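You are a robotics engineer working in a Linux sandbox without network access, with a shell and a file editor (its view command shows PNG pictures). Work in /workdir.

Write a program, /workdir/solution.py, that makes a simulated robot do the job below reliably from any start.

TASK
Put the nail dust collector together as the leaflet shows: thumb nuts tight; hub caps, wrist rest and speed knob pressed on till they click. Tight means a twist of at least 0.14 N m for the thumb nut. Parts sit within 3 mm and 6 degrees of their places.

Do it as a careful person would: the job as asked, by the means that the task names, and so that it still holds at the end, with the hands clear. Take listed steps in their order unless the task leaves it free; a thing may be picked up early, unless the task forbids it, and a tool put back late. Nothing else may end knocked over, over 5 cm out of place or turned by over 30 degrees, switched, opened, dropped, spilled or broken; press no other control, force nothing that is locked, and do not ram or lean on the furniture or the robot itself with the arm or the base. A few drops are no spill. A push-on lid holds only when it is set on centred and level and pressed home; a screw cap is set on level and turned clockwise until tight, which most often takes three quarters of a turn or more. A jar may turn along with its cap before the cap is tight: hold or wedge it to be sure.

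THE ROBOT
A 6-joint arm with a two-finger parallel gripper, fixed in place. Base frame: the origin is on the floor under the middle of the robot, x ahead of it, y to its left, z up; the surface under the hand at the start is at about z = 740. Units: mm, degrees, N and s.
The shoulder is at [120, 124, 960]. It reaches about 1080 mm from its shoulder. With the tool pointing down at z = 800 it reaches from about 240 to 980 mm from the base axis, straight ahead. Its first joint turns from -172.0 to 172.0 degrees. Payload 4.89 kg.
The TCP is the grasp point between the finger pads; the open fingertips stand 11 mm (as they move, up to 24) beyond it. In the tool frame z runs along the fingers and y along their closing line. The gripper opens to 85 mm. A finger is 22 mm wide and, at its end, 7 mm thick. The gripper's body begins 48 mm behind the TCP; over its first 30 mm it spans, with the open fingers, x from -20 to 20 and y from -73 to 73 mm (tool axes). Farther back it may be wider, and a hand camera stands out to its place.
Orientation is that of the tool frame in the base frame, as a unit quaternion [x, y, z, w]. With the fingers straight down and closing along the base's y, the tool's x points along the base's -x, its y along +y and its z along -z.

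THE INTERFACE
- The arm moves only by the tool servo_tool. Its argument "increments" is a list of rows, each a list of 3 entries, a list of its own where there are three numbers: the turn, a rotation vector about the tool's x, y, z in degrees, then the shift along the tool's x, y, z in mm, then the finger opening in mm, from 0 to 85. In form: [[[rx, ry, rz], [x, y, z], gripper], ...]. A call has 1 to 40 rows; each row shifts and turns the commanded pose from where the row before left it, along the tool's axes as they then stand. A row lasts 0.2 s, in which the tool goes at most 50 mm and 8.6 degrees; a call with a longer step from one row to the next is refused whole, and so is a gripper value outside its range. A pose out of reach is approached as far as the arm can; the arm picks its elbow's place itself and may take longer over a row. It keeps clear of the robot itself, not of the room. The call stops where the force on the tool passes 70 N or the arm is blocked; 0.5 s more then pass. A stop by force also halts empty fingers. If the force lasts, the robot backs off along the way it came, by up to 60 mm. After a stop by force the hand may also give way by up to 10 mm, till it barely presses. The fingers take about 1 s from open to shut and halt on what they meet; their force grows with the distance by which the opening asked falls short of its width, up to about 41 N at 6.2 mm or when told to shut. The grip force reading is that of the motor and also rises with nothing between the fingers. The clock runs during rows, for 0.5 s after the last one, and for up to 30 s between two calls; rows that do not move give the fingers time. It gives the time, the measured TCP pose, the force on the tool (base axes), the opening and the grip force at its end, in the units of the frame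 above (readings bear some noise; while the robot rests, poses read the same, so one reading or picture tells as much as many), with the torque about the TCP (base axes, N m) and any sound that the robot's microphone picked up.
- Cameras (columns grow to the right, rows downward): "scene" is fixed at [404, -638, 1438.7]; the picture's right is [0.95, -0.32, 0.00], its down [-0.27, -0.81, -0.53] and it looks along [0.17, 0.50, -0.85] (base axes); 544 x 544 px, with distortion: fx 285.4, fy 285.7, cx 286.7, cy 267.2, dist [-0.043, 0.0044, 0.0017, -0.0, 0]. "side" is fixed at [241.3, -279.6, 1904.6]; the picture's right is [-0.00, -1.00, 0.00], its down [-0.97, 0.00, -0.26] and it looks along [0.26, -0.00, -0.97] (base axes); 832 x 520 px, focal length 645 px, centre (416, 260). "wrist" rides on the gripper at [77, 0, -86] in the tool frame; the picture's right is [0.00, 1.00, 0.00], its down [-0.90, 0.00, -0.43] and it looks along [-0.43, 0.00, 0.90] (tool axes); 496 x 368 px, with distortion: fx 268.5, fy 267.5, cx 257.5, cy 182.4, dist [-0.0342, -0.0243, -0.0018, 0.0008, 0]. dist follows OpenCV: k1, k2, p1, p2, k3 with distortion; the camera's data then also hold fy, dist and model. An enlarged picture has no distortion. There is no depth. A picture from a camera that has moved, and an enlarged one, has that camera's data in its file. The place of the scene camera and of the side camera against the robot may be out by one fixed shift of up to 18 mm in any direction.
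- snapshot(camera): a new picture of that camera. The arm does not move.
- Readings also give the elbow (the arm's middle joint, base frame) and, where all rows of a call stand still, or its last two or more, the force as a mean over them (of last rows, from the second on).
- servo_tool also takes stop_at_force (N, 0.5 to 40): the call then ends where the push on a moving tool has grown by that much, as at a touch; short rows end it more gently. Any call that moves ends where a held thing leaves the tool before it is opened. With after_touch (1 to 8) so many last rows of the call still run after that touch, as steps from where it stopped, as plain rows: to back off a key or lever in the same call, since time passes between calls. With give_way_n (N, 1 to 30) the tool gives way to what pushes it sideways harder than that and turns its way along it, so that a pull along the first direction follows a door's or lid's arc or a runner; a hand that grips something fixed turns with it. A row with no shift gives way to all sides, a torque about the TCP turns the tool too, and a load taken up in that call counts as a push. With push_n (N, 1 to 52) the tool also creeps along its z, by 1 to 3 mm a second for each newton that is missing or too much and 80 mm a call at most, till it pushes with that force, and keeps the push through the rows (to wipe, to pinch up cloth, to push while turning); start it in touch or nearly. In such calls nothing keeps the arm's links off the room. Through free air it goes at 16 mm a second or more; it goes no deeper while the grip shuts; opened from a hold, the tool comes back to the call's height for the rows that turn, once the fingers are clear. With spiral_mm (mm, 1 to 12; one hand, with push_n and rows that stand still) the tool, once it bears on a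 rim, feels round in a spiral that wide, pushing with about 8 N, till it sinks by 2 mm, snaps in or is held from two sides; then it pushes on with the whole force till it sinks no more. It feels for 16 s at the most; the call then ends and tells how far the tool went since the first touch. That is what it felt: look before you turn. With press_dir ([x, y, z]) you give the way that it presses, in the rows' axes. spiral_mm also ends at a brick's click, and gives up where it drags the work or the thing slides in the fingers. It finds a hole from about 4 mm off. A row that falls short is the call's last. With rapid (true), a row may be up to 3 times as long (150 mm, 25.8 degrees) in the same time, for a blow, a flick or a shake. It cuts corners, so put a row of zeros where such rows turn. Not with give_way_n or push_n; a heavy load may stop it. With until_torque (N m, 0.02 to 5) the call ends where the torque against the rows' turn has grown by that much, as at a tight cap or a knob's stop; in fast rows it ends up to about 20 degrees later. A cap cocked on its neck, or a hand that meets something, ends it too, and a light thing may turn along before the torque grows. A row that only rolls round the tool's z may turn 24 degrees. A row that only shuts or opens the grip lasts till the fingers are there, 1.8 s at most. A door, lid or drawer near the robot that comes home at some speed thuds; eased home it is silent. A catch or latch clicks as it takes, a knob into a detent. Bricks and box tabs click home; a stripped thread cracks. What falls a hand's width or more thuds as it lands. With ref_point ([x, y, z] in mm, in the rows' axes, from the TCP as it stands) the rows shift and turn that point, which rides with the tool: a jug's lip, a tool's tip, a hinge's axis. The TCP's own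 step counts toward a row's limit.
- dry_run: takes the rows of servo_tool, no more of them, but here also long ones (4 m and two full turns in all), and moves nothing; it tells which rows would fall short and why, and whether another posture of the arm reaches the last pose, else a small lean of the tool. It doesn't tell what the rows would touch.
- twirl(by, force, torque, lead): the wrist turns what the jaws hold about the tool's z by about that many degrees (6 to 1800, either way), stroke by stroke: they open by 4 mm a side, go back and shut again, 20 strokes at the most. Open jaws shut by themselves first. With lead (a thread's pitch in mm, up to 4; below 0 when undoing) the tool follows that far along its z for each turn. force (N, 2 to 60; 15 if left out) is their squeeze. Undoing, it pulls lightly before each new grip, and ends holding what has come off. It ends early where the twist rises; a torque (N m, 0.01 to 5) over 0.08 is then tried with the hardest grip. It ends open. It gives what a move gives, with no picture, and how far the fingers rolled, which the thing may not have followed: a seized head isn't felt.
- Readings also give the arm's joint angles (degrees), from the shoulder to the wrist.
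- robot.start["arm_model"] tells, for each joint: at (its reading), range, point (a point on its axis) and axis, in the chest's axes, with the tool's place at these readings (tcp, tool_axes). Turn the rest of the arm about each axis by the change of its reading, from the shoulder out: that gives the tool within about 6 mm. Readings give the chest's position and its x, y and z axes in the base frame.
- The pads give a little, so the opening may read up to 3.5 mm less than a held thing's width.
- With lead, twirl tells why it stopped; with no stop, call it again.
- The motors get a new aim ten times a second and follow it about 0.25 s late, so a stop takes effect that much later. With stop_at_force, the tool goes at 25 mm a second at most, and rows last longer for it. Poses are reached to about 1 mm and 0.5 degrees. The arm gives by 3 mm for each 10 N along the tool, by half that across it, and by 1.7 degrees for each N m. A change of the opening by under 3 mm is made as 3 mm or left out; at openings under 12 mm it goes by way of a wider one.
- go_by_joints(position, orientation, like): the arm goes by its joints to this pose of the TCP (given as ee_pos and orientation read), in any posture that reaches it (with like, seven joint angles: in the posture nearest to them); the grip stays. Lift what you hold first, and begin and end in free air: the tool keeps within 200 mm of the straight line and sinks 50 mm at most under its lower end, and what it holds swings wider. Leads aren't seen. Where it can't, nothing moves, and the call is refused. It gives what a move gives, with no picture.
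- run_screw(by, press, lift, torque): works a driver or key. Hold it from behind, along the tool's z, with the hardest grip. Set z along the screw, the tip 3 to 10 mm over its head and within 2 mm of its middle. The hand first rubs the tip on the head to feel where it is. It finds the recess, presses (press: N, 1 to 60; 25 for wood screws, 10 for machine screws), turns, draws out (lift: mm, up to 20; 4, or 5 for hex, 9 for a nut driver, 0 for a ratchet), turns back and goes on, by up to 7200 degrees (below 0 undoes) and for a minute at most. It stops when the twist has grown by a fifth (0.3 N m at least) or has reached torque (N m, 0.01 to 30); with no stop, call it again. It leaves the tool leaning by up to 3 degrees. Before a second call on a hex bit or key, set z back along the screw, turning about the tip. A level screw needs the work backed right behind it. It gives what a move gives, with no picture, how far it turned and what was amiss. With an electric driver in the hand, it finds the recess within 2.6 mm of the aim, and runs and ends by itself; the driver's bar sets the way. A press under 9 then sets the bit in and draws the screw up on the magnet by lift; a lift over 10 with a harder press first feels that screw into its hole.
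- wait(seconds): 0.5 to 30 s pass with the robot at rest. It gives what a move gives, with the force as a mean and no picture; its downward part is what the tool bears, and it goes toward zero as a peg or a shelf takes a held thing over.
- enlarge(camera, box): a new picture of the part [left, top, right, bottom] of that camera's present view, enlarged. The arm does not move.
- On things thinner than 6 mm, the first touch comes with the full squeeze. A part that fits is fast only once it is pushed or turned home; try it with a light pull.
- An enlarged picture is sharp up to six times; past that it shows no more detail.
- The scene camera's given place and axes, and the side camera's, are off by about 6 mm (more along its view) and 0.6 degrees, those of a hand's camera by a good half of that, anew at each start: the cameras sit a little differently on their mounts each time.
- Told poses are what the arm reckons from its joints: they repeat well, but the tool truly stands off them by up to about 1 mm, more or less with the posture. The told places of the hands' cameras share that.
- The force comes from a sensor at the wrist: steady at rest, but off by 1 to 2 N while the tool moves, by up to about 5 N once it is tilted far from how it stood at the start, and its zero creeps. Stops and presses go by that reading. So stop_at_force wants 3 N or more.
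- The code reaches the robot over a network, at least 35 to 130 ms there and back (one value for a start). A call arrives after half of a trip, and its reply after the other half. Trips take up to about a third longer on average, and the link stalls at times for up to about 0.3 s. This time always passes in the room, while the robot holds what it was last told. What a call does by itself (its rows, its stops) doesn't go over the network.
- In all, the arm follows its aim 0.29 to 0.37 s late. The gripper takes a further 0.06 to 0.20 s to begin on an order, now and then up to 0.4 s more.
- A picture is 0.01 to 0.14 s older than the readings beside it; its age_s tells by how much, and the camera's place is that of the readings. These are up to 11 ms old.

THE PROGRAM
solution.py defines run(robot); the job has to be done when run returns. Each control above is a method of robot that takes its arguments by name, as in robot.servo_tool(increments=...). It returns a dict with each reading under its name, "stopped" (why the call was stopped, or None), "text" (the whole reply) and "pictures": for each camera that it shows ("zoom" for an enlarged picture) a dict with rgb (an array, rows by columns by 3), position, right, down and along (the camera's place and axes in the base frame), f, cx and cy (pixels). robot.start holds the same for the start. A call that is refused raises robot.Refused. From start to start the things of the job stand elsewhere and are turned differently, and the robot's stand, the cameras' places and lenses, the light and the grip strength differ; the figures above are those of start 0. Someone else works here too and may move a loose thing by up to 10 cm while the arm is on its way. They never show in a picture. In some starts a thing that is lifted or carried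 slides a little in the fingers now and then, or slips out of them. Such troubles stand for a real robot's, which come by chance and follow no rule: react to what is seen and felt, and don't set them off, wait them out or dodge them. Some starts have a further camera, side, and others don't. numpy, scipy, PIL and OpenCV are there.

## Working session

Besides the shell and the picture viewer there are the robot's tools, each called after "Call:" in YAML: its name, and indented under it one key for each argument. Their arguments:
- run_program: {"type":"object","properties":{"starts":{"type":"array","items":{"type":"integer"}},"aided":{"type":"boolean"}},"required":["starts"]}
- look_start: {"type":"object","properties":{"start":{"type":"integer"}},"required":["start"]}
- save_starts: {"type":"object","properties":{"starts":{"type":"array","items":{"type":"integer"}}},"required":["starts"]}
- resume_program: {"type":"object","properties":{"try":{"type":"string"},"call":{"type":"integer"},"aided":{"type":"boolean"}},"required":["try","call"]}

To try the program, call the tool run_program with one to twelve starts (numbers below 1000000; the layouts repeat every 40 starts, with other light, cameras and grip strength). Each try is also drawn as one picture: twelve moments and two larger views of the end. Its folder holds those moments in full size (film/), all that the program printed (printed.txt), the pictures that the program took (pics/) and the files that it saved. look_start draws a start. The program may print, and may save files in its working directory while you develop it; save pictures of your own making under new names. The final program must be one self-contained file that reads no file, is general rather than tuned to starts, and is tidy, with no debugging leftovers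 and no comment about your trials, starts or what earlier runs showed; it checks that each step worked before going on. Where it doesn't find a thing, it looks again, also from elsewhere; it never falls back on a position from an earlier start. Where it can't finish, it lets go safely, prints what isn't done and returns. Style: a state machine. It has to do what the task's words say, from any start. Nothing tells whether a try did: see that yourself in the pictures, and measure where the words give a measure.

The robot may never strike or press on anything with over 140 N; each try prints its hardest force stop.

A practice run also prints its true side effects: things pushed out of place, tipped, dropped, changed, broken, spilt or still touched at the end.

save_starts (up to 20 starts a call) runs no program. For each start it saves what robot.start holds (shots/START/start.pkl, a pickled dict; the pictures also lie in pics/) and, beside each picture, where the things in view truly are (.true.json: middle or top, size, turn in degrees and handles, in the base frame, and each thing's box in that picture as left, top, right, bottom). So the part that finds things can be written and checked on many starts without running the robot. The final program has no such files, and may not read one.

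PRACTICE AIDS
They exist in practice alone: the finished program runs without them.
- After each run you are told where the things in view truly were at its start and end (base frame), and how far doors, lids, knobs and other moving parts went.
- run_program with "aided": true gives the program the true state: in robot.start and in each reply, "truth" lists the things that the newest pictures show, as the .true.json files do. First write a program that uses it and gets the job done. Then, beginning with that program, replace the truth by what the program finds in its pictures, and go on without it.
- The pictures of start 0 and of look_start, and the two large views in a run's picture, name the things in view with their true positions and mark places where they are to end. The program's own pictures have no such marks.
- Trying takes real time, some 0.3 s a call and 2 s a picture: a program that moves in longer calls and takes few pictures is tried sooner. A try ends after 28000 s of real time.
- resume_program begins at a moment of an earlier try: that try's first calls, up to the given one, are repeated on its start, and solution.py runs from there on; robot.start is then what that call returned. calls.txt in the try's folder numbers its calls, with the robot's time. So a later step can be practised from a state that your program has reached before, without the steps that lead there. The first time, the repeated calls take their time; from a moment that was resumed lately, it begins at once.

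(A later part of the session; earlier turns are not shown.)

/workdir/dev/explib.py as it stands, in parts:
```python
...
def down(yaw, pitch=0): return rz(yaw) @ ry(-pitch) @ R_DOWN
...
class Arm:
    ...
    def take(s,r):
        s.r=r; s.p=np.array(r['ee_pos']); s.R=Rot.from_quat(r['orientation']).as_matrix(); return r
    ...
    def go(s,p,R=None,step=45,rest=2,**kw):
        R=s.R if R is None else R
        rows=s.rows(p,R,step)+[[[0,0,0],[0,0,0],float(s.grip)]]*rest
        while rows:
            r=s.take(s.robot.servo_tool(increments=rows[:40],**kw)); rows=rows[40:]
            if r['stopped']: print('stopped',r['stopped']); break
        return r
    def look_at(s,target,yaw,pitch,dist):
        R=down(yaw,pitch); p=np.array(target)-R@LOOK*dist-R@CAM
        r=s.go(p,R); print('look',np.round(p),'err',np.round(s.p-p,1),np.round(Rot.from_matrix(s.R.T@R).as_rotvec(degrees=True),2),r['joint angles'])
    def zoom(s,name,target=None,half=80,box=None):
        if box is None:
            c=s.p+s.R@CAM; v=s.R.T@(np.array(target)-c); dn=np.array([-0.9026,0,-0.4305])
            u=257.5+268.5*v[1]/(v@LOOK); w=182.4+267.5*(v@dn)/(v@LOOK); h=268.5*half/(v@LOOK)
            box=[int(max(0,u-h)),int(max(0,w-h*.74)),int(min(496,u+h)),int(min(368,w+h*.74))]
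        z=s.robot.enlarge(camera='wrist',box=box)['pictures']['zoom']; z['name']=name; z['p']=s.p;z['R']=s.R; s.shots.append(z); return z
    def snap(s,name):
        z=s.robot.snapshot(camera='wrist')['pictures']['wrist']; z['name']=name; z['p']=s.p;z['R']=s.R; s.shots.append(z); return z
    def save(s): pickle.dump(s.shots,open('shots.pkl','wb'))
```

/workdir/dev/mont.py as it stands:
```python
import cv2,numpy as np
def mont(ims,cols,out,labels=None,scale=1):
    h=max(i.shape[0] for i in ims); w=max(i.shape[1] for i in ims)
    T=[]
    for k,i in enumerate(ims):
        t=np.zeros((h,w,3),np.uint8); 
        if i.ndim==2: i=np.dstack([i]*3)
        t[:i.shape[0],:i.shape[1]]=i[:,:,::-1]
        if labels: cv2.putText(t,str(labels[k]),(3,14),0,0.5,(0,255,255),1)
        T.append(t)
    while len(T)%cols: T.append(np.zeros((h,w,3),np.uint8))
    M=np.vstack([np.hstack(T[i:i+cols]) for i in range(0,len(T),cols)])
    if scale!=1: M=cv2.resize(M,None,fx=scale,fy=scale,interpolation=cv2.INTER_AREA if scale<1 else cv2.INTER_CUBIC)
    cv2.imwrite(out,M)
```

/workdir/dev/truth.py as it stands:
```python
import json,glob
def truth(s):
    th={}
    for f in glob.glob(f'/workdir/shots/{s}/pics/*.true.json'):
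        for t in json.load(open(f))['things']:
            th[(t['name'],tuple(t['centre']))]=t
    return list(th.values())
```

```bash
cd /workdir; head -27 runs/005*/printed.txt | cut -c1-110; python3 - <<'E'
import sys; sys.path.insert(0,'dev')
from mont import *; import pickle
S=pickle.load(open('runs/005_start4/shots.pkl','rb'))
L=[s for s in S if s['name'].startswith('finger')]
mont([s['rgb'] for s in L],4,'tmp/a.png')
L=[s for s in S if s['name'].startswith('base')]
mont([s['rgb'] for s in L[::3]],4,'tmp/b.png')
for s in L[:9]:
    print(s['f'],s['cx'],s['cy'],s['R'].T@(s['position']-s['p']),s['R'].T@s['along'],s['R'].T@s['right'])
E
```

```text
go 1.6 [559.8, -300.5, 949.9] [0.0, 1.0, 0.002, -0.001] [-0.1, -0.2, 0.3] 85.2 [-44.3, 16.1, 0.0, 100.6, 116.5
zero 2.5 [559.8, -300.2, 950.2] [0.0, 1.0, 0.0, 0.0] [0.3, 0.1, 0.5] 85.2 [-44.3, 16.0, 0.0, 100.7, 116.8, 90.
zero 3.5 [559.8, -300.2, 950.2] [0.0, 1.0, 0.0, 0.0] [0.3, 0.1, 0.5] 85.2 [-44.3, 16.0, 0.0, 100.7, 116.8, 90.
zero 4.5 [559.8, -300.2, 950.2] [0.0, 1.0, 0.0, 0.0] [0.0, 0.0, 0.4] 85.2 [-44.3, 16.0, 0.0, 100.7, 116.8, 90.
wait 6.0 [559.8, -300.2, 950.2] [0.0, 1.0, 0.0, 0.0] [-0.1, 0.0, 0.5] 85.2 [-44.3, 16.0, 0.0, 100.7, 116.8, 90
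x.3 7.0 [559.8, -300.2, 950.2] [0.0, 1.0, 0.0, 0.0] [0.0, -0.2, 0.3] 85.2 [-44.3, 16.0, 0.0, 100.7, 116.8, 90.
x.3 8.0 [560.3, -299.8, 950.3] [0.0, 1.0, 0.0, 0.0] [-0.1, 0.2, 0.2] 85.2 [-44.2, 16.1, 0.0, 100.6, 116.7, 90.
x.3 9.0 [560.3, -299.8, 950.4] [0.0, 1.0, 0.0, 0.0] [0.3, 0.0, 0.3] 85.2 [-44.2, 16.1, 0.0, 100.6, 116.7, 90.0
x.3 10.0 [560.9, -300.6, 950.1] [0.0, 1.0, 0.0, 0.0] [0.1, 0.0, 0.6] 85.2 [-44.2, 16.2, 0.0, 100.5, 116.7, 90.
x.3 10.9 [560.8, -300.3, 950.2] [0.0, 1.0, 0.0, 0.0] [0.5, 0.2, 0.5] 85.2 [-44.2, 16.1, 0.0, 100.5, 116.7, 90.
x-.3 12.1 [560.8, -300.3, 950.2] [0.0, 1.0, 0.0, 0.0] [0.3, 0.2, 0.0] 85.2 [-44.2, 16.1, 0.0, 100.5, 116.7, 90
x-.3 13.3 [560.8, -300.3, 950.2] [0.0, 1.0, 0.0, 0.0] [0.2, -0.1, 0.3] 85.2 [-44.2, 16.1, 0.0, 100.5, 116.7, 9
x-.3 14.4 [560.8, -300.3, 950.2] [0.0, 1.0, 0.0, 0.0] [0.0, 0.0, 0.5] 85.2 [-44.2, 16.1, 0.0, 100.5, 116.7, 90
x-.3 15.6 [560.8, -300.3, 950.2] [0.0, 1.0, 0.0, 0.0] [0.5, 0.1, 0.5] 85.2 [-44.2, 16.1, 0.0, 100.5, 116.7, 90
x-.3 16.8 [560.0, -300.7, 950.3] [0.0, 1.0, 0.0, 0.0] [0.3, 0.3, 0.5] 85.2 [-44.3, 16.1, 0.0, 100.6, 116.7, 90
fix 18.1 [559.6, -299.9, 950.3] [0.0, 1.0, 0.0, 0.0] [0.2, 0.3, 0.2] 85.2 [-44.3, 16.0, 0.0, 100.8, 116.8, 90.
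fix 19.3 [560.1, -299.6, 949.4] [0.0, 1.0, 0.0, 0.0] [0.5, 0.8, 0.1] 85.2 [-44.2, 16.1, 0.0, 100.8, 116.9, 90.
fix 20.4 [559.9, -299.6, 950.3] [0.0, 1.0, 0.0, 0.0] [0.5, 0.0, 0.0] 85.2 [-44.2, 16.0, 0.0, 100.7, 116.7, 90.
fix 21.6 [560.5, -300.4, 950.5] [0.0, 1.0, 0.0, 0.0] [0.6, 0.0, -0.3] 85.2 [-44.2, 16.1, 0.0, 100.6, 116.7, 90
z10 22.8 [560.8, -300.4, 940.1] [0.0, 1.0, 0.0, 0.0] [0.3, 0.6, 0.4] 85.2 [-44.2, 16.8, 0.0, 101.4, 118.2, 90.
z10 23.9 [560.7, -300.5, 929.9] [0.0, 1.0, 0.0, 0.0] [0.0, 0.4, 0.9] 85.2 [-44.2, 17.4, 0.0, 102.1, 119.6, 90.
z10 25.1 [560.5, -300.5, 919.8] [0.0, 1.0, 0.0, 0.0] [0.4, 0.1, 0.5] 85.2 [-44.2, 18.1, 0.0, 102.9, 121.0, 90.
z-10 26.3 [560.4, -300.4, 930.1] [0.0, 1.0, 0.0, 0.0] [0.3, 0.4, 0.1] 85.2 [-44.2, 17.4, 0.0, 102.2, 119.6, 90
z-10 27.5 [560.4, -300.3, 940.0] [0.0, 1.0, 0.0, 0.0] [0.4, 0.5, 0.4] 85.2 [-44.2, 16.7, 0.0, 101.5, 118.2, 90
z-10 28.6 [560.3, -300.5, 949.5] [0.0, 1.0, 0.0, 0.0] [0.3, 0.5, 0.1] 85.2 [-44.2, 16.1, 0.0, 100.7, 116.8, 90
rz.3 29.6 [560.4, -300.5, 949.5] [0.0, 1.0, 0.0, 0.0] [0.1, 0.3, 0.3] 85.2 [-44.2, 16.1, 0.0, 100.7, 116.8, 90
rz.3 30.6 [560.4, -300.5, 949.5] [0.004, 1.0, 0.0, 0.0] [0.8, 0.2, 0.3] 85.2 [-44.2, 16.1, 0.0, 100.7, 116.8, 
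503.5 249.2 184.5 [ 76.0998478    0.15219985 -86.8       ] [-4.30302139e-01  6.39397861e-04  9.02800000e-01] [-9.0000020e-04  1.0000002e+00 -1.1000000e-03]
898.8 470.6 185.1 [ 76.0998478    0.15219985 -86.8       ] [-4.30302139e-01  6.39397861e-04  9.02800000e-01] [-0.001   1.     -0.0012]
901.7 28.4 184.9 [ 76.0998478    0.15219985 -86.8       ] [-4.3020214e-01  6.3959786e-04  9.0280000e-01] [-0.001   1.     -0.0012]
503.0 249.2 182.5 [ 75.95663601   0.39379921 -86.14490332] [-4.28929084e-01 -6.93240830e-05  9.03312203e-01] [-7.62039512e-04  1.00001179e+00 -3.01098566e-04]
898.8 470.6 181.5 [ 75.95663601   0.39379921 -86.14490332] [-4.28705582e-01 -7.00817080e-05  9.03319007e-01] [-7.62039512e-04  1.00001179e+00 -3.01098566e-04]
895.2 28.2 181.7 [ 75.8658748    0.39423268 -86.10292458] [-4.28663602e-01 -6.99723910e-05  9.03409769e-01] [-8.04019050e-04  1.00001168e+00 -3.91860378e-04]
501.2 252.1 184.4 [ 76.44484669   0.40121713 -86.88725131] [-4.28814585e-01  1.49590788e-04  9.03338104e-01] [-1.06651843e-03  9.99986766e-01 -7.87664620e-04]
990.8 397.8 50.3 [ 76.36981873   0.33641658 -86.87414812] [-4.28803290e-01  2.90553612e-04  9.03336722e-01] [-1.08409404e-03  9.99987210e-01 -8.86106993e-04]
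797.9 110.2 321.4 [ 76.36981873   0.33641658 -86.87414812] [-4.28867023e-01  3.66715880e-04  9.03348444e-01] [-1.10166966e-03  9.99987653e-01 -9.84549367e-04]
```

View /workdir/tmp/a.png

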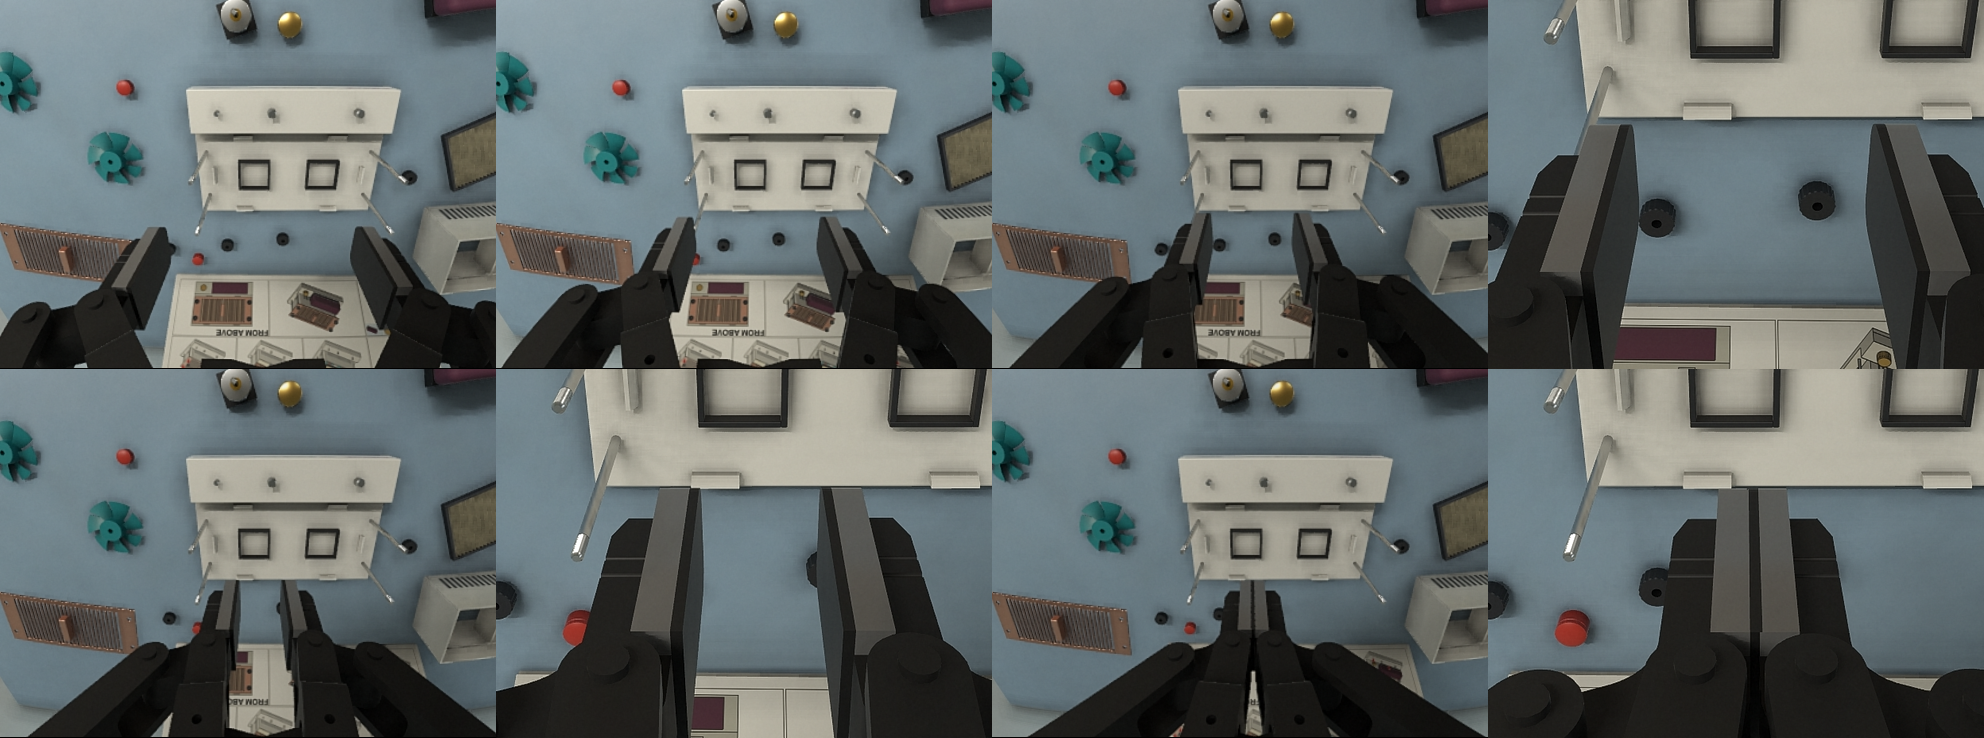

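View /workdir/tmp/b.png

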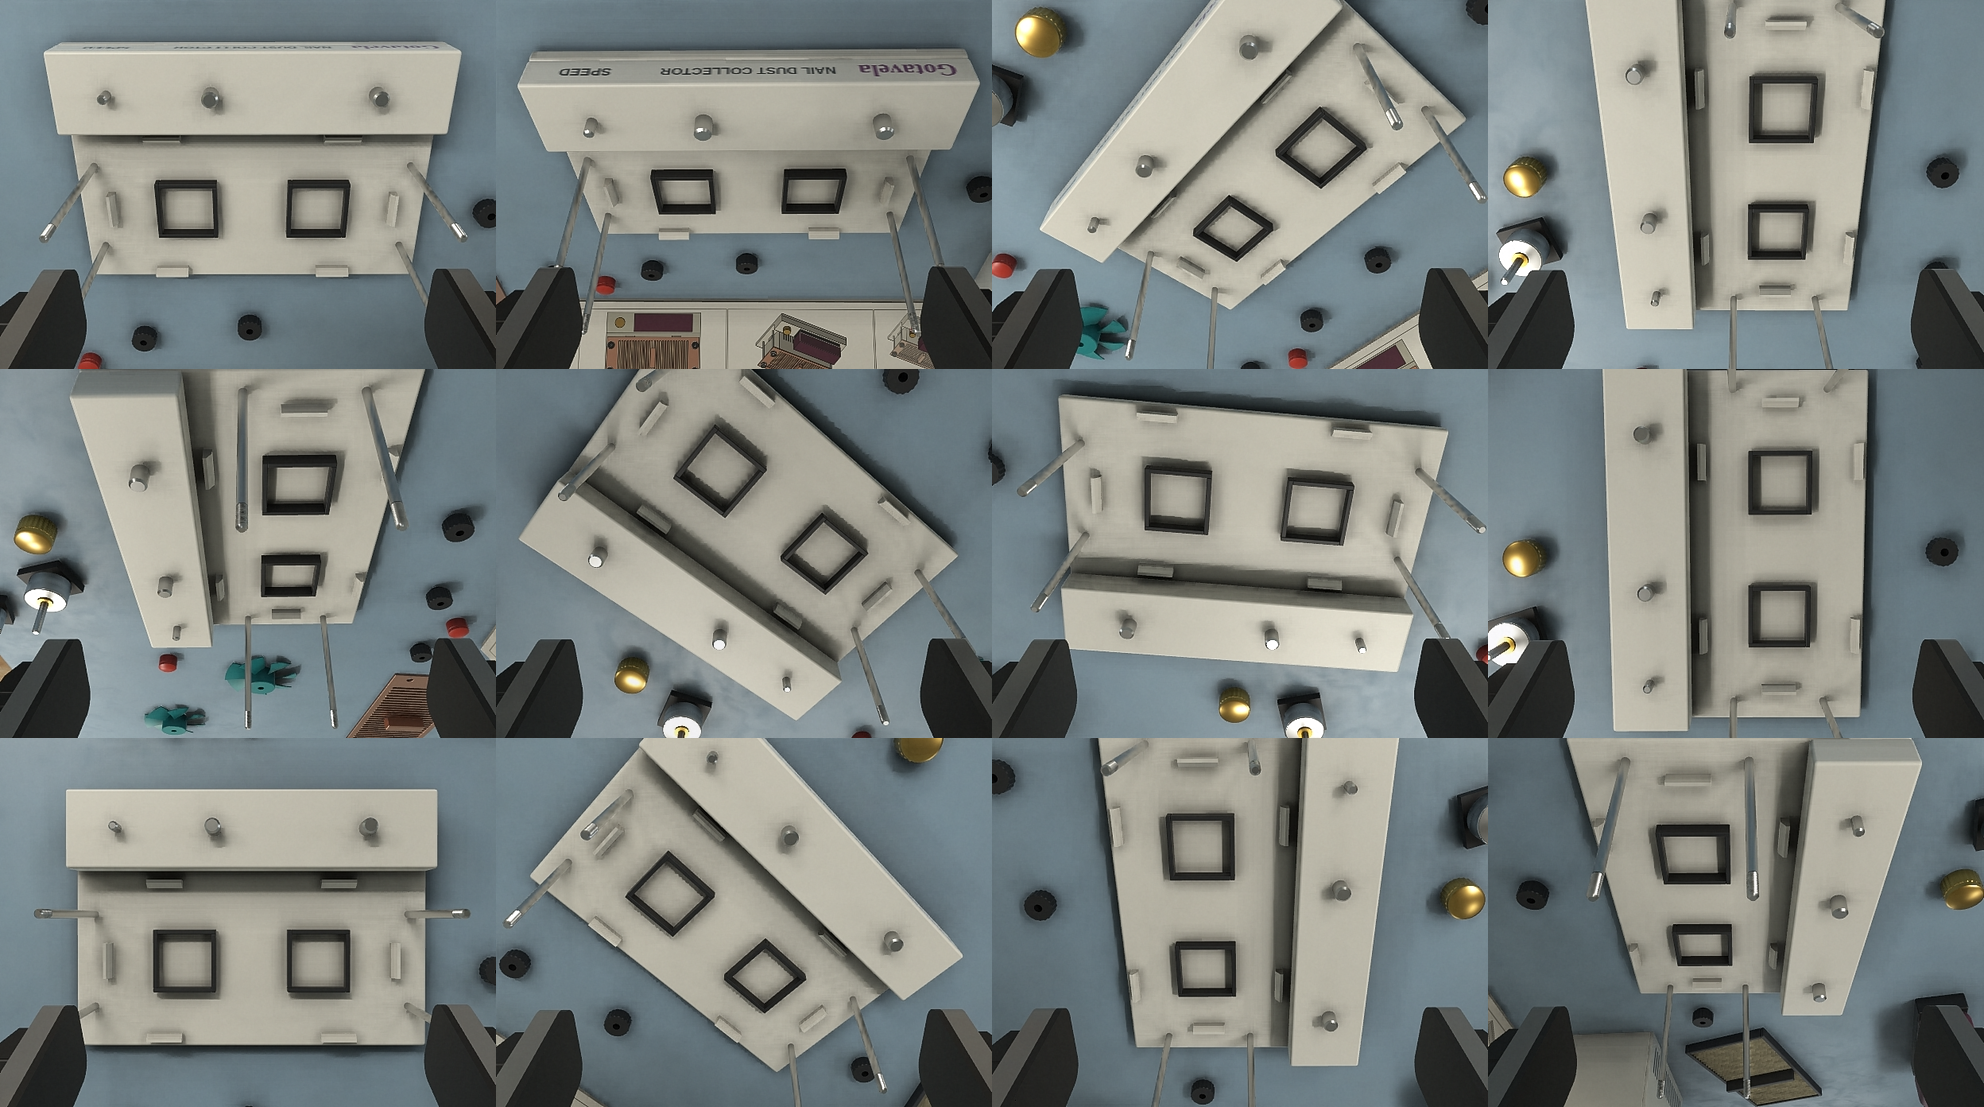

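```bash
cd /workdir; mkdir -p src; cat > dev/eng0.py <<'E'
import math
import cv2
import numpy as np
from scipy.spatial import ConvexHull
from scipy.spatial.transform import Rotation

TABLE_Z=740.
def frame(x=0., y=0., z=0., yaw=0.):
    c, s = math.cos(math.radians(yaw)), math.sin(math.radians(yaw))
    return np.array([[c, -s, 0, x], [s, c, 0, y], [0, 0, 1, z], [0, 0, 0, 1.]])
def twist(v):
    T = np.eye(4); T[:3, 3] = v[:3]; T[:3, :3] = cv2.Rodrigues(np.radians(np.asarray(v[3:],float)))[0]
    return T
def apply(T, p): return np.asarray(p, float) @ T[:3, :3].T + T[:3, 3]
inv=np.linalg.inv
def unit(v): return v/np.maximum(np.linalg.norm(v,axis=-1,keepdims=True),1e-9)

COL={'table':(115,135,150),'white':(190,188,175),'black':(35,35,35),'hole':(5,5,5),'steel':(140,140,135),'brass':(140,100,20),
 'teal':(20,115,110),'red':(165,40,28),'gold':(140,110,35),'plum':(90,45,65),'copper':(140,100,78),'paper':(110,102,70),'pad':(85,83,78),'hand':(25,25,25)}
class Solid:
    def __init__(s, pts, colour, edges=True):
        s.points=np.asarray(pts,float); s.colour=colour; s.edges=edges; s._pl=None
    @property
    def planes(s):
        if s._pl is None: s._pl=np.unique(ConvexHull(s.points).equations.round(6),axis=0)
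        return s._pl
def box(x0,x1,y0,y1,z0,z1,colour,edges=True):
    return Solid([(x,y,z) for x in(x0,x1) for y in(y0,y1) for z in(z0,z1)],colour,edges)
def lathe(x,y,rings,colour,edges=True,n=32):
    a=np.arange(n)*2*np.pi/n
    return Solid([(x+r*math.cos(t),y+r*math.sin(t),z) for r,z in rings for t in a],colour,edges)
def cyl(x,y,r,z0,z1,colour,edges=True): return lathe(x,y,[(r,z0),(r,z1)],colour,edges)
def rbox(hx,hy,z0,z1,r,colour):
    d=[(math.cos(e)*math.cos(a),math.cos(e)*math.sin(a),math.sin(e)) for e in np.radians([0,22.5,45,67.5,90]) for a in np.radians([0,22.5,45,67.5,90])]
    c=np.array([hx-r,hy-r,(z1-z0)/2-r])+r*np.array(d)
    return Solid(np.vstack([c*(i,j,k) for i in(1,-1) for j in(1,-1) for k in(1,-1)])+(0,0,(z0+z1)/2),colour)

class View:
    PIX=0.
    def __init__(s,pic):
        s.pic=pic; s.rgb=pic['rgb']; s.img=cv2.GaussianBlur(pic['rgb'].astype(np.float32),(0,0),0.7)
        s.told=np.eye(4); s.told[:3,:3]=Rotation.from_matrix(np.column_stack([pic['right'],pic['down'],pic['along']])).as_matrix(); s.told[:3,3]=pic['position']
        s.T=s.told.copy(); s.f=np.array([pic['f'],pic.get('fy',pic['f'])]); s.c=np.array([pic['cx'],pic['cy']]); s.dist=pic.get('dist')
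    def project(s,P,T=None):
        q=apply(inv(s.T if T is None else T),P); xy=q[:,:2]/q[:,2:]
        if s.dist is not None:
            k1,k2,p1,p2,k3=s.dist; x,y=xy.T; r2=np.minimum(x*x+y*y,1.6); k=1+r2*(k1+r2*(k2+r2*k3))
            xy=np.column_stack([x*k+2*p1*x*y+p2*(r2+2*x*x),y*k+p1*(r2+2*y*y)+2*p2*x*y])
        return xy*s.f+s.c+View.PIX
def cast(scene,eye,P):
    """scene: list of (solids,T). distance as fraction of eye->P"""
    D=P-eye; best=np.where(D[:,2]<0,(TABLE_Z-0.3-eye[2])/np.minimum(D[:,2],-1e-9),1e9); col=np.array(['table']*len(P),object)
    for solids,T in scene:
        o=apply(inv(T),eye); d=D@T[:3,:3]
        for s in solids:
            den=d@s.planes[:,:3].T; num=-(s.planes[:,:3]@o+s.planes[:,3])
            t=num/np.where(abs(den)<1e-9,1e-9,den)
            tn=np.where(den<0,t,-1e9).max(1); tf=np.where(den>=0,t,1e9).min(1)
            h=(tn<tf)&(tn>0)&(tn<best); best[h]=tn[h]; col[h]=s.colour
    return best,col
def outline(view,solids,T,scene,step=5,same=False):
    """samples as (solid idx, i, j, w)"""
    eye=view.T[:3,3]; out=[]
    for k,s in enumerate(solids):
        if not s.edges: continue
        W=apply(T,s.points); q=apply(inv(view.T),W)
        if q[:,2].min()<10: continue
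        u=(q[:,:2]/q[:,2:]*view.f).astype(np.float32)
        h=cv2.convexHull(u,returnPoints=False)[:,0]; h2=np.roll(h,-1)
        L=np.linalg.norm(u[h2]-u[h],axis=1); cum=np.r_[0,np.cumsum(L)]
        at=np.arange(step/2,cum[-1],step); e=np.searchsorted(cum,at)-1; w=(at-cum[e])/L[e]
        a,b=h[e],h2[e]; P=W[a]+(W[b]-W[a])*w[:,None]; t=unit(W[b]-W[a])
        n=unit(np.cross(t,P-eye)); n*=np.sign(((P-W.mean(0))*n).sum(1))[:,None]
        out.append(np.column_stack([np.full(len(e),k),a,b,w,P,t,n]))
    A=np.vstack(out); u=view.project(A[:,4:7]); H,Wd=view.img.shape[:2]
    A=A[(u>3).all(1)&(u[:,0]<Wd-4)&(u[:,1]<H-4)]
    P,n=A[:,4:7],A[:,10:13]; dist=np.linalg.norm(P-eye,axis=1); px=(dist/view.f[0])[:,None]
    _,inner=cast(scene,eye,P-n*px*1.2); _,outer=cast(scene,eye,P+n*px*1.2); tt,_=cast(scene,eye,P)
    own=np.array([solids[int(k)].colour for k in A[:,0]],object)
    ok=(inner==own)&(outer!='hand')&((1-tt)*dist<0.6)
    if not same: ok&=outer!=own
    C=np.array([np.subtract(COL[o],COL[i]) for o,i in zip(outer,own)],float).reshape(-1,3)
    return A[ok],C[ok]
def measure(view,P,t,n,C,K):
    u=view.project(P); t2=unit(view.project(P+t*.1)-u); n2=t2[:,::-1]*(1,-1); n2*=np.sign(((view.project(P+n*.1)-u)*n2).sum(1))[:,None]
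    s=np.arange(-K-1,K+1.01,.5); prof=0
    for a in(-1,0,1):
        g=(u[:,None]+a*t2[:,None]+s[None,:,None]*n2[:,None]).astype(np.float32)
        prof=prof+cv2.remap(view.img,g[...,0],g[...,1],cv2.INTER_LINEAR,borderMode=cv2.BORDER_REPLICATE)/3
    d=prof[:,2:]-prof[:,:-2]; s=s[1:-1]
    r=np.where(abs(C).sum(1)[:,None]>0,(d*unit(C)[:,None]).sum(2),np.linalg.norm(d,axis=2))
    i=np.argmax(r[:,1:-1]*np.exp(-.5*(s[1:-1]/K)**2),1)+1; k=np.arange(len(P)); a,b,c=r[k,i-1],r[k,i],r[k,i+1]
    off=s[i]+.5*np.clip(.5*(a-c)/np.minimum(a-2*b+c,-1e-6),-.5,.5)
    return u+off[:,None]*n2,n2,(b>4)&(b>=a)&(b>=c)
E
cat > dev/meas.py <<'E'
import sys; sys.path.insert(0,'/workdir/dev')
from eng0 import *; from mont import mont; import pickle
from scipy.optimize import least_squares
MOUNT=np.eye(4); MOUNT[:3,:3]=np.column_stack([[0,1,0],[-0.9031,0,-0.4295],[-0.4295,0,0.9031]]); MOUNT[:3,3]=[76.5,0,-86.4]
def tip(g): return -33+math.sqrt(57.5**2-(g/2-5.5)**2)
def hand(g):
    t=tip(g); S=[box(-21,21,-75,75,-70,t-36,'hand',False)]
    for s in(1,-1):
        S+=[box(-12,12,s*(g/2-1),s*(g/2+8),t-38,t+1,'hand',False),box(-10,10,s*(g/2+7),s*(g/2+16),t-45,t-10,'hand',False)]
    return S
def fitdims(views,model,par,free,Ks=(10,6,4,3,2,2),same=False,others=[],pri={},verbose=True,perview=0):
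    """model(par)->solids ; par has x,y,z,yaw,c0..c5"""
    par=dict(par); p0=dict(par); free=list(free)
    if perview:
        for v in views:
            for a in 'xyz':
                k='v%d%s'%(v.grp,a)
                if k not in free: free.append(k); par[k]=0;p0[k]=0; pri=dict(pri); pri[k]=perview
    def camT(v,p):
        T=v.told@twist([p['c%d'%i] for i in range(6)])
        if perview: T=frame(*[p['v%d%s'%(v.grp,a)] for a in 'xyz'])@T
        return T
    def pT(p): return frame(p['x'],p['y'],p['z'],p['yaw'])
    for K in Ks:
        S=model(par); T=pT(par); M=[]
        for v in views:
            v.T=camT(v,par); sc=[(S,T),(hand(85),v.T@inv(MOUNT))]+others
            A,C=outline(v,S,T,sc,same=same)
            u,n2,ok=measure(v,A[:,4:7],A[:,7:10],A[:,10:13],C,K); M.append((A[ok],u[ok],n2[ok])); v.A=A; v.ok=ok; v.u=u
        def res(x):
            p=dict(par); p.update(zip(free,x)); S=model(p); T=pT(p); out=[]
            V=np.vstack([s.points for s in S]); o=np.cumsum([0]+[len(s.points) for s in S])
            for v,(A,u,n2) in zip(views,M):
                View.PIX=p.get('pix',0)
                k=o[A[:,0].astype(int)]; a=V[k+A[:,1].astype(int)]; b=V[k+A[:,2].astype(int)]
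                out.append(((v.project(apply(T,a+(b-a)*A[:,3:4]),camT(v,p))-u)*n2).sum(1))
            return np.concatenate(out+[[(p[k]-p0[k])/pri.get(k,20) for k in free]])
        r=least_squares(res,[par[k] for k in free],loss='cauchy',f_scale=max(.6,K/4),max_nfev=15); par.update(zip(free,r.x))
    if verbose: print('rms',np.median(abs(r.fun)).round(3),{k:round(float(par[k]),2) for k in free})
    return par
def draw(v,sc=2):
    im=cv2.resize(v.rgb,None,fx=sc,fy=sc,interpolation=cv2.INTER_CUBIC)
    for p,ok in zip(v.project(v.A[:,4:7]),v.ok): cv2.circle(im,tuple(int(round(a)) for a in (p+.5)*sc-.5),1,(255,255,0) if ok else (255,0,255),-1)
    return im
C0={'c%d'%i:0. for i in range(6)}
def base(p):
    S=[box(-p['hx'],p['hx'],-87,p['hy'],p['pz0'],p['pz'],'white'),box(-p['chx'],p['chx'],p['cy0'],p['cy1'],p['pz'],p['cz'],'white')]
    for s in(1,-1):
        x=s*p['fx']; y=p['fy']; o=p['fo']; i=p['fi']; z0=p['pz']; z1=p['fz']
        S+=[box(x-o,x-i,y-o,y+o,z0,z1,'black'),box(x+i,x+o,y-o,y+o,z0,z1,'black'),box(x-o,x+o,y-o,y-i,z0,z1,'black'),box(x-o,x+o,y+i,y+o,z0,z1,'black')]
        for t in(1,-1): S.append(lathe(s*p['sx'],p['sy']+t*p['sd'],[(p['sr'],p['pz']),(p['sr'],p['sz']-1),(p['sr']-1,p['sz'])],'steel'))
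    for k,r,z in(('p1','pr','ph'),('p2','pr','ph'),('p3','kr','kh')): S.append(lathe(p[k],p['py'],[(p[r],p['cz']),(p[r],p[z]-1),(p[r]-1,p[z])],'steel'))
    return S
BP=dict(hx=122,hy=87,pz0=0,pz=8,chx=122,cy0=-87,cy1=-36,cz=29,fx=46,fy=28,fo=21.5,fi=18.5,fz=14,sx=110,sy=28,sd=34,sr=3,sz=108,p1=-76,p2=25,p3=89,py=-62,pr=5,ph=40,kr=3,kh=40)
E
cat > tmp/f1.py <<'E'
exec(open('/workdir/dev/meas.py').read())
S=[s for s in pickle.load(open('runs/005_start4/shots.pkl','rb')) if s['name']=='base']
V=[View(s) for s in S]
for i,v in enumerate(V): v.grp=i//3
p=dict(BP,**C0,x=604,y=-260,z=740,yaw=-90,pix=0)
p=fitdims(V[::3],base,p,['x','y','yaw','cz','pz','fz','fy','fx']+list(C0),Ks=(14,10,6))
p=fitdims(V[::3],base,p,['x','y','yaw']+[k for k in BP if k not in('pz0','hy')]+list(C0),Ks=(10,6,4))
p=fitdims(V,base,p,['x','y','yaw','pix']+[k for k in BP if k not in('hy',)]+list(C0),Ks=(5,3,3))
pickle.dump(p,open('tmp/p5.pkl','wb'))
mont([draw(V[i]) for i in(3,4,13,19)],2,'tmp/a.png')
E
time python3 tmp/f1.py
```

```text
rms 0.341 {'x': 604.74, 'y': -259.57, 'yaw': -89.99, 'cz': 34.21, 'pz': 12.3, 'fz': 19.76, 'fy': 27.41, 'fx': 46.45, 'c0': -1.22, 'c1': -3.04, 'c2': -5.25, 'c3': -0.66, 'c4': -0.09, 'c5': 0.15}
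rms 0.237 {'x': 604.97, 'y': -259.58, 'yaw': -90.02, 'hx': 122.68, 'pz': 12.04, 'chx': 122.76, 'cy0': -87.79, 'cy1': -36.63, 'cz': 33.64, 'fx': 46.52, 'fy': 27.24, 'fo': 21.53, 'fi': 18.63, 'fz': 19.91, 'sx': 110.1, 'sy': 27.19, 'sd': 32.34, 'sr': 2.36, 'sz': 108.04, 'p1': -75.71, 'p2': 25.41, 'p3': 89.04, 'py': -61.82, 'pr': 4.9, 'ph': 46.24, 'kr': 2.9, 'kh': 45.22, 'c0': -0.99, 'c1': -2.05, 'c2': -6.1, 'c3': -0.51, 'c4': -0.12, 'c5': 0.16}
rms 0.269 {'x': 604.6, 'y': -259.57, 'yaw': -90.01, 'pix': -0.29, 'hx': 122.07, 'pz0': 3.53, 'pz': 12.2, 'chx': 122.09, 'cy0': -86.87, 'cy1': -35.8, 'cz': 33.82, 'fx': 46.27, 'fy': 27.39, 'fo': 21.39, 'fi': 18.58, 'fz': 20.15, 'sx': 109.53, 'sy': 27.38, 'sd': 32.19, 'sr': 2.45, 'sz': 107.97, 'p1': -75.33, 'p2': 25.21, 'p3': 88.58, 'py': -61.11, 'pr': 4.92, 'ph': 46.23, 'kr': 2.92, 'kh': 45.29, 'c0': -1.1, 'c1': -1.97, 'c2': -4.41, 'c3': -0.48, 'c4': -0.13, 'c5': 0.15}
real	0m11.036s
user	0m15.557s
sys	0m0.328s
```

View /workdir/tmp/a.png

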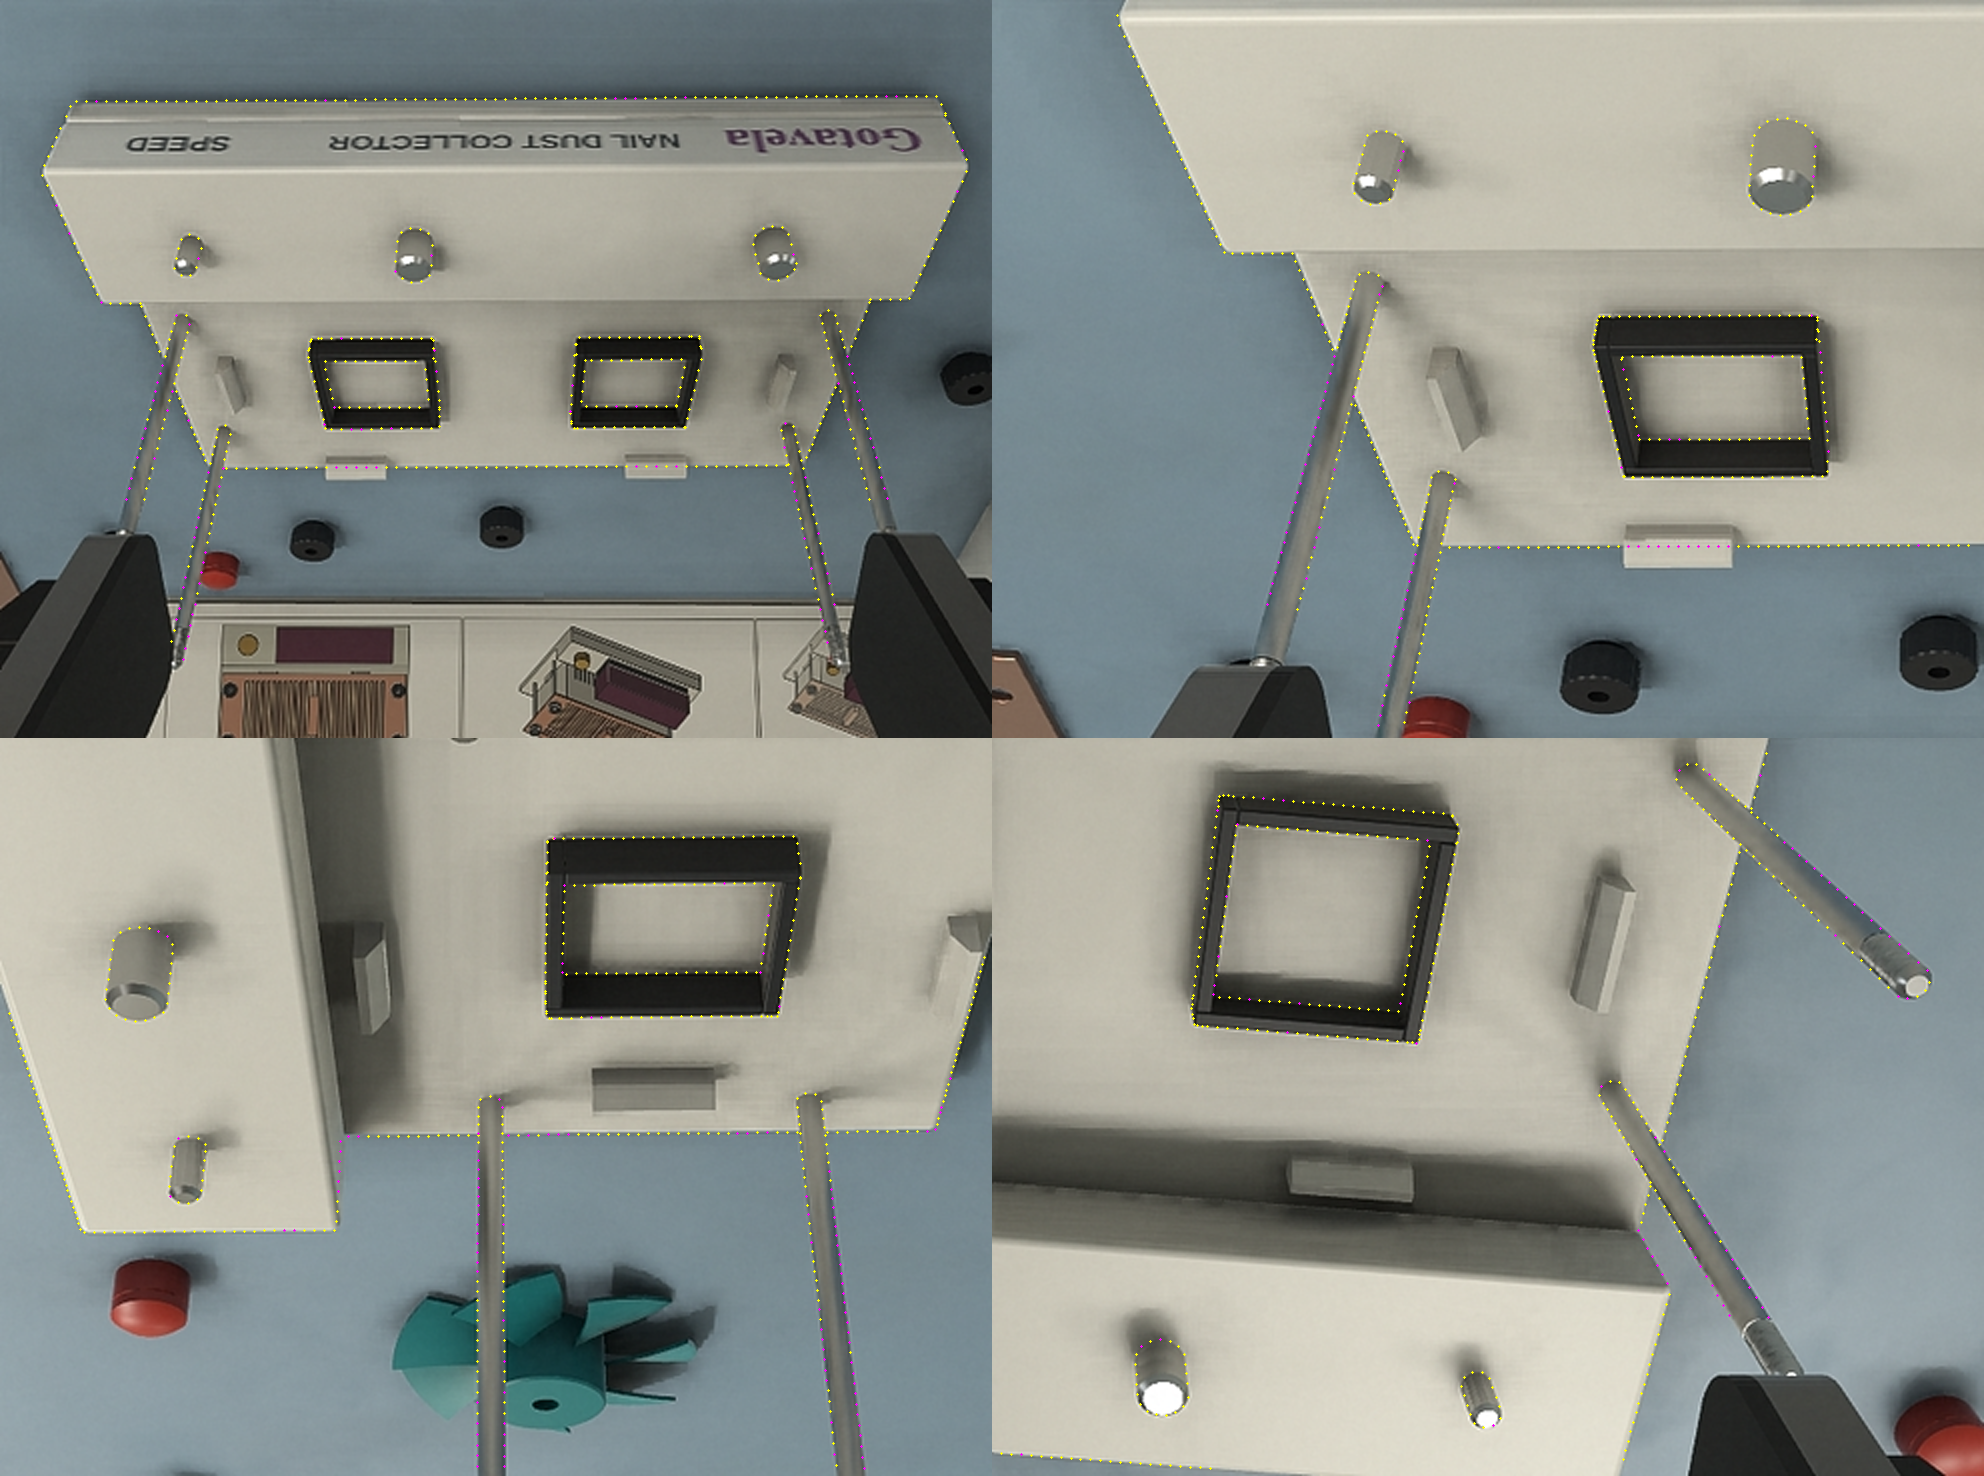

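```bash
cd /workdir; cat > tmp/f2.py <<'E'
exec(open('/workdir/dev/meas.py').read())
S=[s for s in pickle.load(open('runs/005_start4/shots.pkl','rb')) if s['name']=='base']
V=[View(s) for s in S]
for i,v in enumerate(V): v.grp=i//3
p=pickle.load(open('tmp/p5.pkl','rb')); p['pix']=-.5; p['fx']=46; p['sx']=109; View.PIX=-.5
p=fitdims(V,base,p,['x','y','z','yaw']+[k for k in BP if k not in('fx','sx','sz','fy')]+list(C0),Ks=(3,3),perview=.1)
p.update(fy=27,sy=27,sd=32,p1=-75,p2=25,p3=88,py=-61,pz=12,fz=20,cz=34,sz=108,ph=46,kh=45,pz0=4)
p=fitdims(V,base,p,['x','y','z','yaw','hx','hy','chx','cy0','cy1','fo','fi']+list(C0),Ks=(3,3),perview=.1)
p=fitdims(V,base,p,['x','y','z','yaw','hx','hy','chx','cy0','cy1','fo','fi','fy','sy','sd','p1','p2','p3','py','fz','cz','sz']+list(C0),Ks=(3,3),perview=.1)
pickle.dump(p,open('tmp/p5b.pkl','wb'))
E
time python3 tmp/f2.py
```

```text
rms 0.221 {'x': 604.47, 'y': -259.6, 'z': 739.53, 'yaw': -89.96, 'hx': 121.52, 'hy': 86.67, 'pz0': 4.14, 'pz': 12.73, 'chx': 121.5, 'cy0': -86.21, 'cy1': -35.68, 'cz': 34.39, 'fo': 21.29, 'fi': 18.5, 'fz': 20.67, 'sy': 27.35, 'sd': 32.03, 'sr': 2.43, 'p1': -75.0, 'p2': 25.09, 'p3': 88.16, 'py': -60.71, 'pr': 4.92, 'ph': 46.51, 'kr': 2.92, 'kh': 45.6, 'c0': -1.19, 'c1': -2.07, 'c2': -2.79, 'c3': -0.48, 'c4': -0.13, 'c5': 0.11, 'v0x': -0.37, 'v0y': 0.07, 'v0z': 0.02, 'v1x': -0.32, 'v1y': -0.1, 'v1z': 0.27, 'v2x': -0.18, 'v2y': 0.02, 'v2z': 0.17, 'v3x': 0.08, 'v3y': -0.15, 'v3z': -0.26, 'v4x': -0.11, 'v4y': 0.04, 'v4z': 0.1, 'v5x': -0.01, 'v5y': -0.07, 'v5z': 0.02, 'v6x': 0.04, 'v6y': -0.05, 'v6z': 0.11, 'v7x': 0.01, 'v7y': 0.14, 'v7z': -0.08, 'v8x': -0.01, 'v8y': -0.13, 'v8z': -0.03, 'v9x': -0.01, 'v9y': 0.01, 'v9z': -0.09, 'v10x': 0.01, 'v10y': 0.35, 'v10z': -0.25, 'v11x': 0.09, 'v11y': 0.16, 'v11z': -0.46}
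rms 0.23 {'x': 604.79, 'y': -259.65, 'z': 739.92, 'yaw': -89.94, 'hx': 121.56, 'hy': 86.31, 'chx': 121.31, 'cy0': -86.44, 'cy1': -36.22, 'fo': 21.28, 'fi': 18.5, 'c0': -1.24, 'c1': -2.03, 'c2': -2.44, 'c3': -0.47, 'c4': -0.12, 'c5': 0.09, 'v0x': -0.45, 'v0y': 0.04, 'v0z': -0.01, 'v1x': -0.5, 'v1y': -0.13, 'v1z': 0.21, 'v2x': -0.2, 'v2y': 0.03, 'v2z': 0.09, 'v3x': 0.06, 'v3y': -0.13, 'v3z': -0.26, 'v4x': -0.12, 'v4y': 0.03, 'v4z': 0.02, 'v5x': -0.0, 'v5y': -0.05, 'v5z': 0.1, 'v6x': 0.09, 'v6y': -0.09, 'v6z': 0.2, 'v7x': -0.01, 'v7y': 0.06, 'v7z': -0.15, 'v8x': 0.01, 'v8y': -0.17, 'v8z': -0.03, 'v9x': -0.0, 'v9y': -0.02, 'v9z': -0.24, 'v10x': -0.02, 'v10y': 0.23, 'v10z': -0.21, 'v11x': 0.07, 'v11y': 0.08, 'v11z': -0.55}
rms 0.22 {'x': 604.9, 'y': -259.65, 'z': 739.88, 'yaw': -89.95, 'hx': 121.57, 'hy': 86.21, 'chx': 121.48, 'cy0': -86.68, 'cy1': -36.12, 'fo': 21.25, 'fi': 18.52, 'fy': 26.89, 'sy': 26.86, 'sd': 32.0, 'p1': -74.97, 'p2': 25.06, 'p3': 88.11, 'py': -61.14, 'fz': 20.12, 'cz': 33.73, 'sz': 107.46, 'c0': -1.24, 'c1': -2.06, 'c2': -2.41, 'c3': -0.47, 'c4': -0.12, 'c5': 0.09, 'v0x': -0.47, 'v0y': 0.05, 'v0z': 0.02, 'v1x': -0.52, 'v1y': -0.12, 'v1z': 0.2, 'v2x': -0.15, 'v2y': 0.02, 'v2z': 0.03, 'v3x': 0.06, 'v3y': -0.1, 'v3z': -0.21, 'v4x': -0.13, 'v4y': 0.04, 'v4z': 0.0, 'v5x': 0.0, 'v5y': -0.09, 'v5z': 0.01, 'v6x': 0.09, 'v6y': -0.12, 'v6z': 0.16, 'v7x': -0.01, 'v7y': 0.06, 'v7z': -0.04, 'v8x': 0.0, 'v8y': -0.15, 'v8z': -0.01, 'v9x': 0.04, 'v9y': -0.01, 'v9z': -0.32, 'v10x': -0.06, 'v10y': 0.21, 'v10z': -0.22, 'v11x': 0.03, 'v11y': 0.04, 'v11z': -0.55}
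real	0m26.776s
user	0m36.557s
sys	0m0.435s
```

```bash
cd /workdir; cat > dev/exp3.py <<'E'

def run(robot):
    a=Arm(robot); T=robot.start['truth']
    def th(n): return [np.array(t['centre']) for t in T if t['name']==n]
    b=th('dust collector base')[0]; c=[b[0],b[1],770]
    a.go([500,-300,1050],down(0,0))
    for yaw,pitch,d in ((0,-25,330),(0,20,330),(-90,0,330),(-175,0,330),(90,0,330)):
        a.go([a.p[0],a.p[1],1000],down(yaw,0))
        a.look_at(c,yaw,pitch,d); a.zoom('base',c,150)
    a.go([450,-400,1000],down(0,0))
    for g in (85,60,40,20,0):
        a.grip=g; a.take(robot.servo_tool(increments=[[[0,0,0],[0,0,0],g]]))
        a.zoom('finger',box=[100,180,410,368] if g>40 else [180,190,340,300]); a.shots[-1]['gap']=a.r['finger_gap']
    a.grip=85
    for n,h,views in (('fan motor',50,((0,0),(30,30),(-120,20))),('fan rotor',55,((0,-20),(-40,40),(-140,10))),('speed knob',25,((0,0),(-40,40),(-130,0))),('thumb nut',25,((0,-20),(-20,35),(-130,0))),('hub cap',25,((0,-20),(-40,40),(-130,0))),
          ('wrist rest',110,((0,-20),(-10,35),(-90,25),(170-360,20))),('pleated filter',120,((0,-20),(0,20),(-100,25),(-170,15))),('fan duct',140,((0,-20),(0,15),(90,10),(-170,5))),('grille',150,((-20,0),(-10,30),(-80,25)))):
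        L=th(n); c=min(L,key=lambda q:np.hypot(q[0]-500,q[1]+330))
        for yaw,pitch in views:
            d=(300 if n!='fan duct' else 350)+max(0,pitch)*2.5
            a.go([a.p[0],a.p[1],1000],down(yaw,0))
            a.look_at(c,yaw,pitch,d); a.zoom(n,c,h); a.shots[-1]['at']=c
            if n=='fan duct':
                a.zoom(n,c,60); a.shots[-1]['at']=c
        a.go([a.p[0],a.p[1],1000],down(-30,0))
    a.go([520,-250,1150],down(0,20)); a.snap('leaf')
    a.go([620,-50,1200],down(-45,20)); a.snap('leaf')
    a.go([620,-520,1150],down(45,15)); a.snap('leaf')
    a.save()
E
cat dev/explib.py dev/exp3.py > solution.py; python3 -c "
import sys; sys.path.insert(0,'dev')
from truth import *
for t in truth(7): print(t['name'],t['centre'],t['yaw'])"
```

```text
dust collector base [598.0, -243.0, 794.0] -90.0
fan motor [687.0, -44.0, 766.0] -45.0
fan rotor [578.0, -464.0, 749.0] -87.0
fan motor [435.0, -242.0, 766.0] 123.0
fan rotor [438.0, -593.0, 749.0] 7.0
fan duct [814.0, 102.0, 781.0] -111.0
pleated filter [558.0, 14.0, 751.0] -73.0
grille [698.0, -579.0, 748.0] -87.0
hub cap [437.0, -450.0, 746.0] 134.0
hub cap [786.0, -476.0, 746.0] -47.0
thumb nut [803.0, -57.0, 746.0] 31.0
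thumb nut [784.0, -259.0, 746.0] -50.0
thumb nut [775.0, -379.0, 746.0] -5.0
thumb nut [462.0, -311.0, 746.0] -94.0
wrist rest [419.0, -80.0, 767.0] 106.0
speed knob [543.0, -547.0, 748.0] -11.0
```

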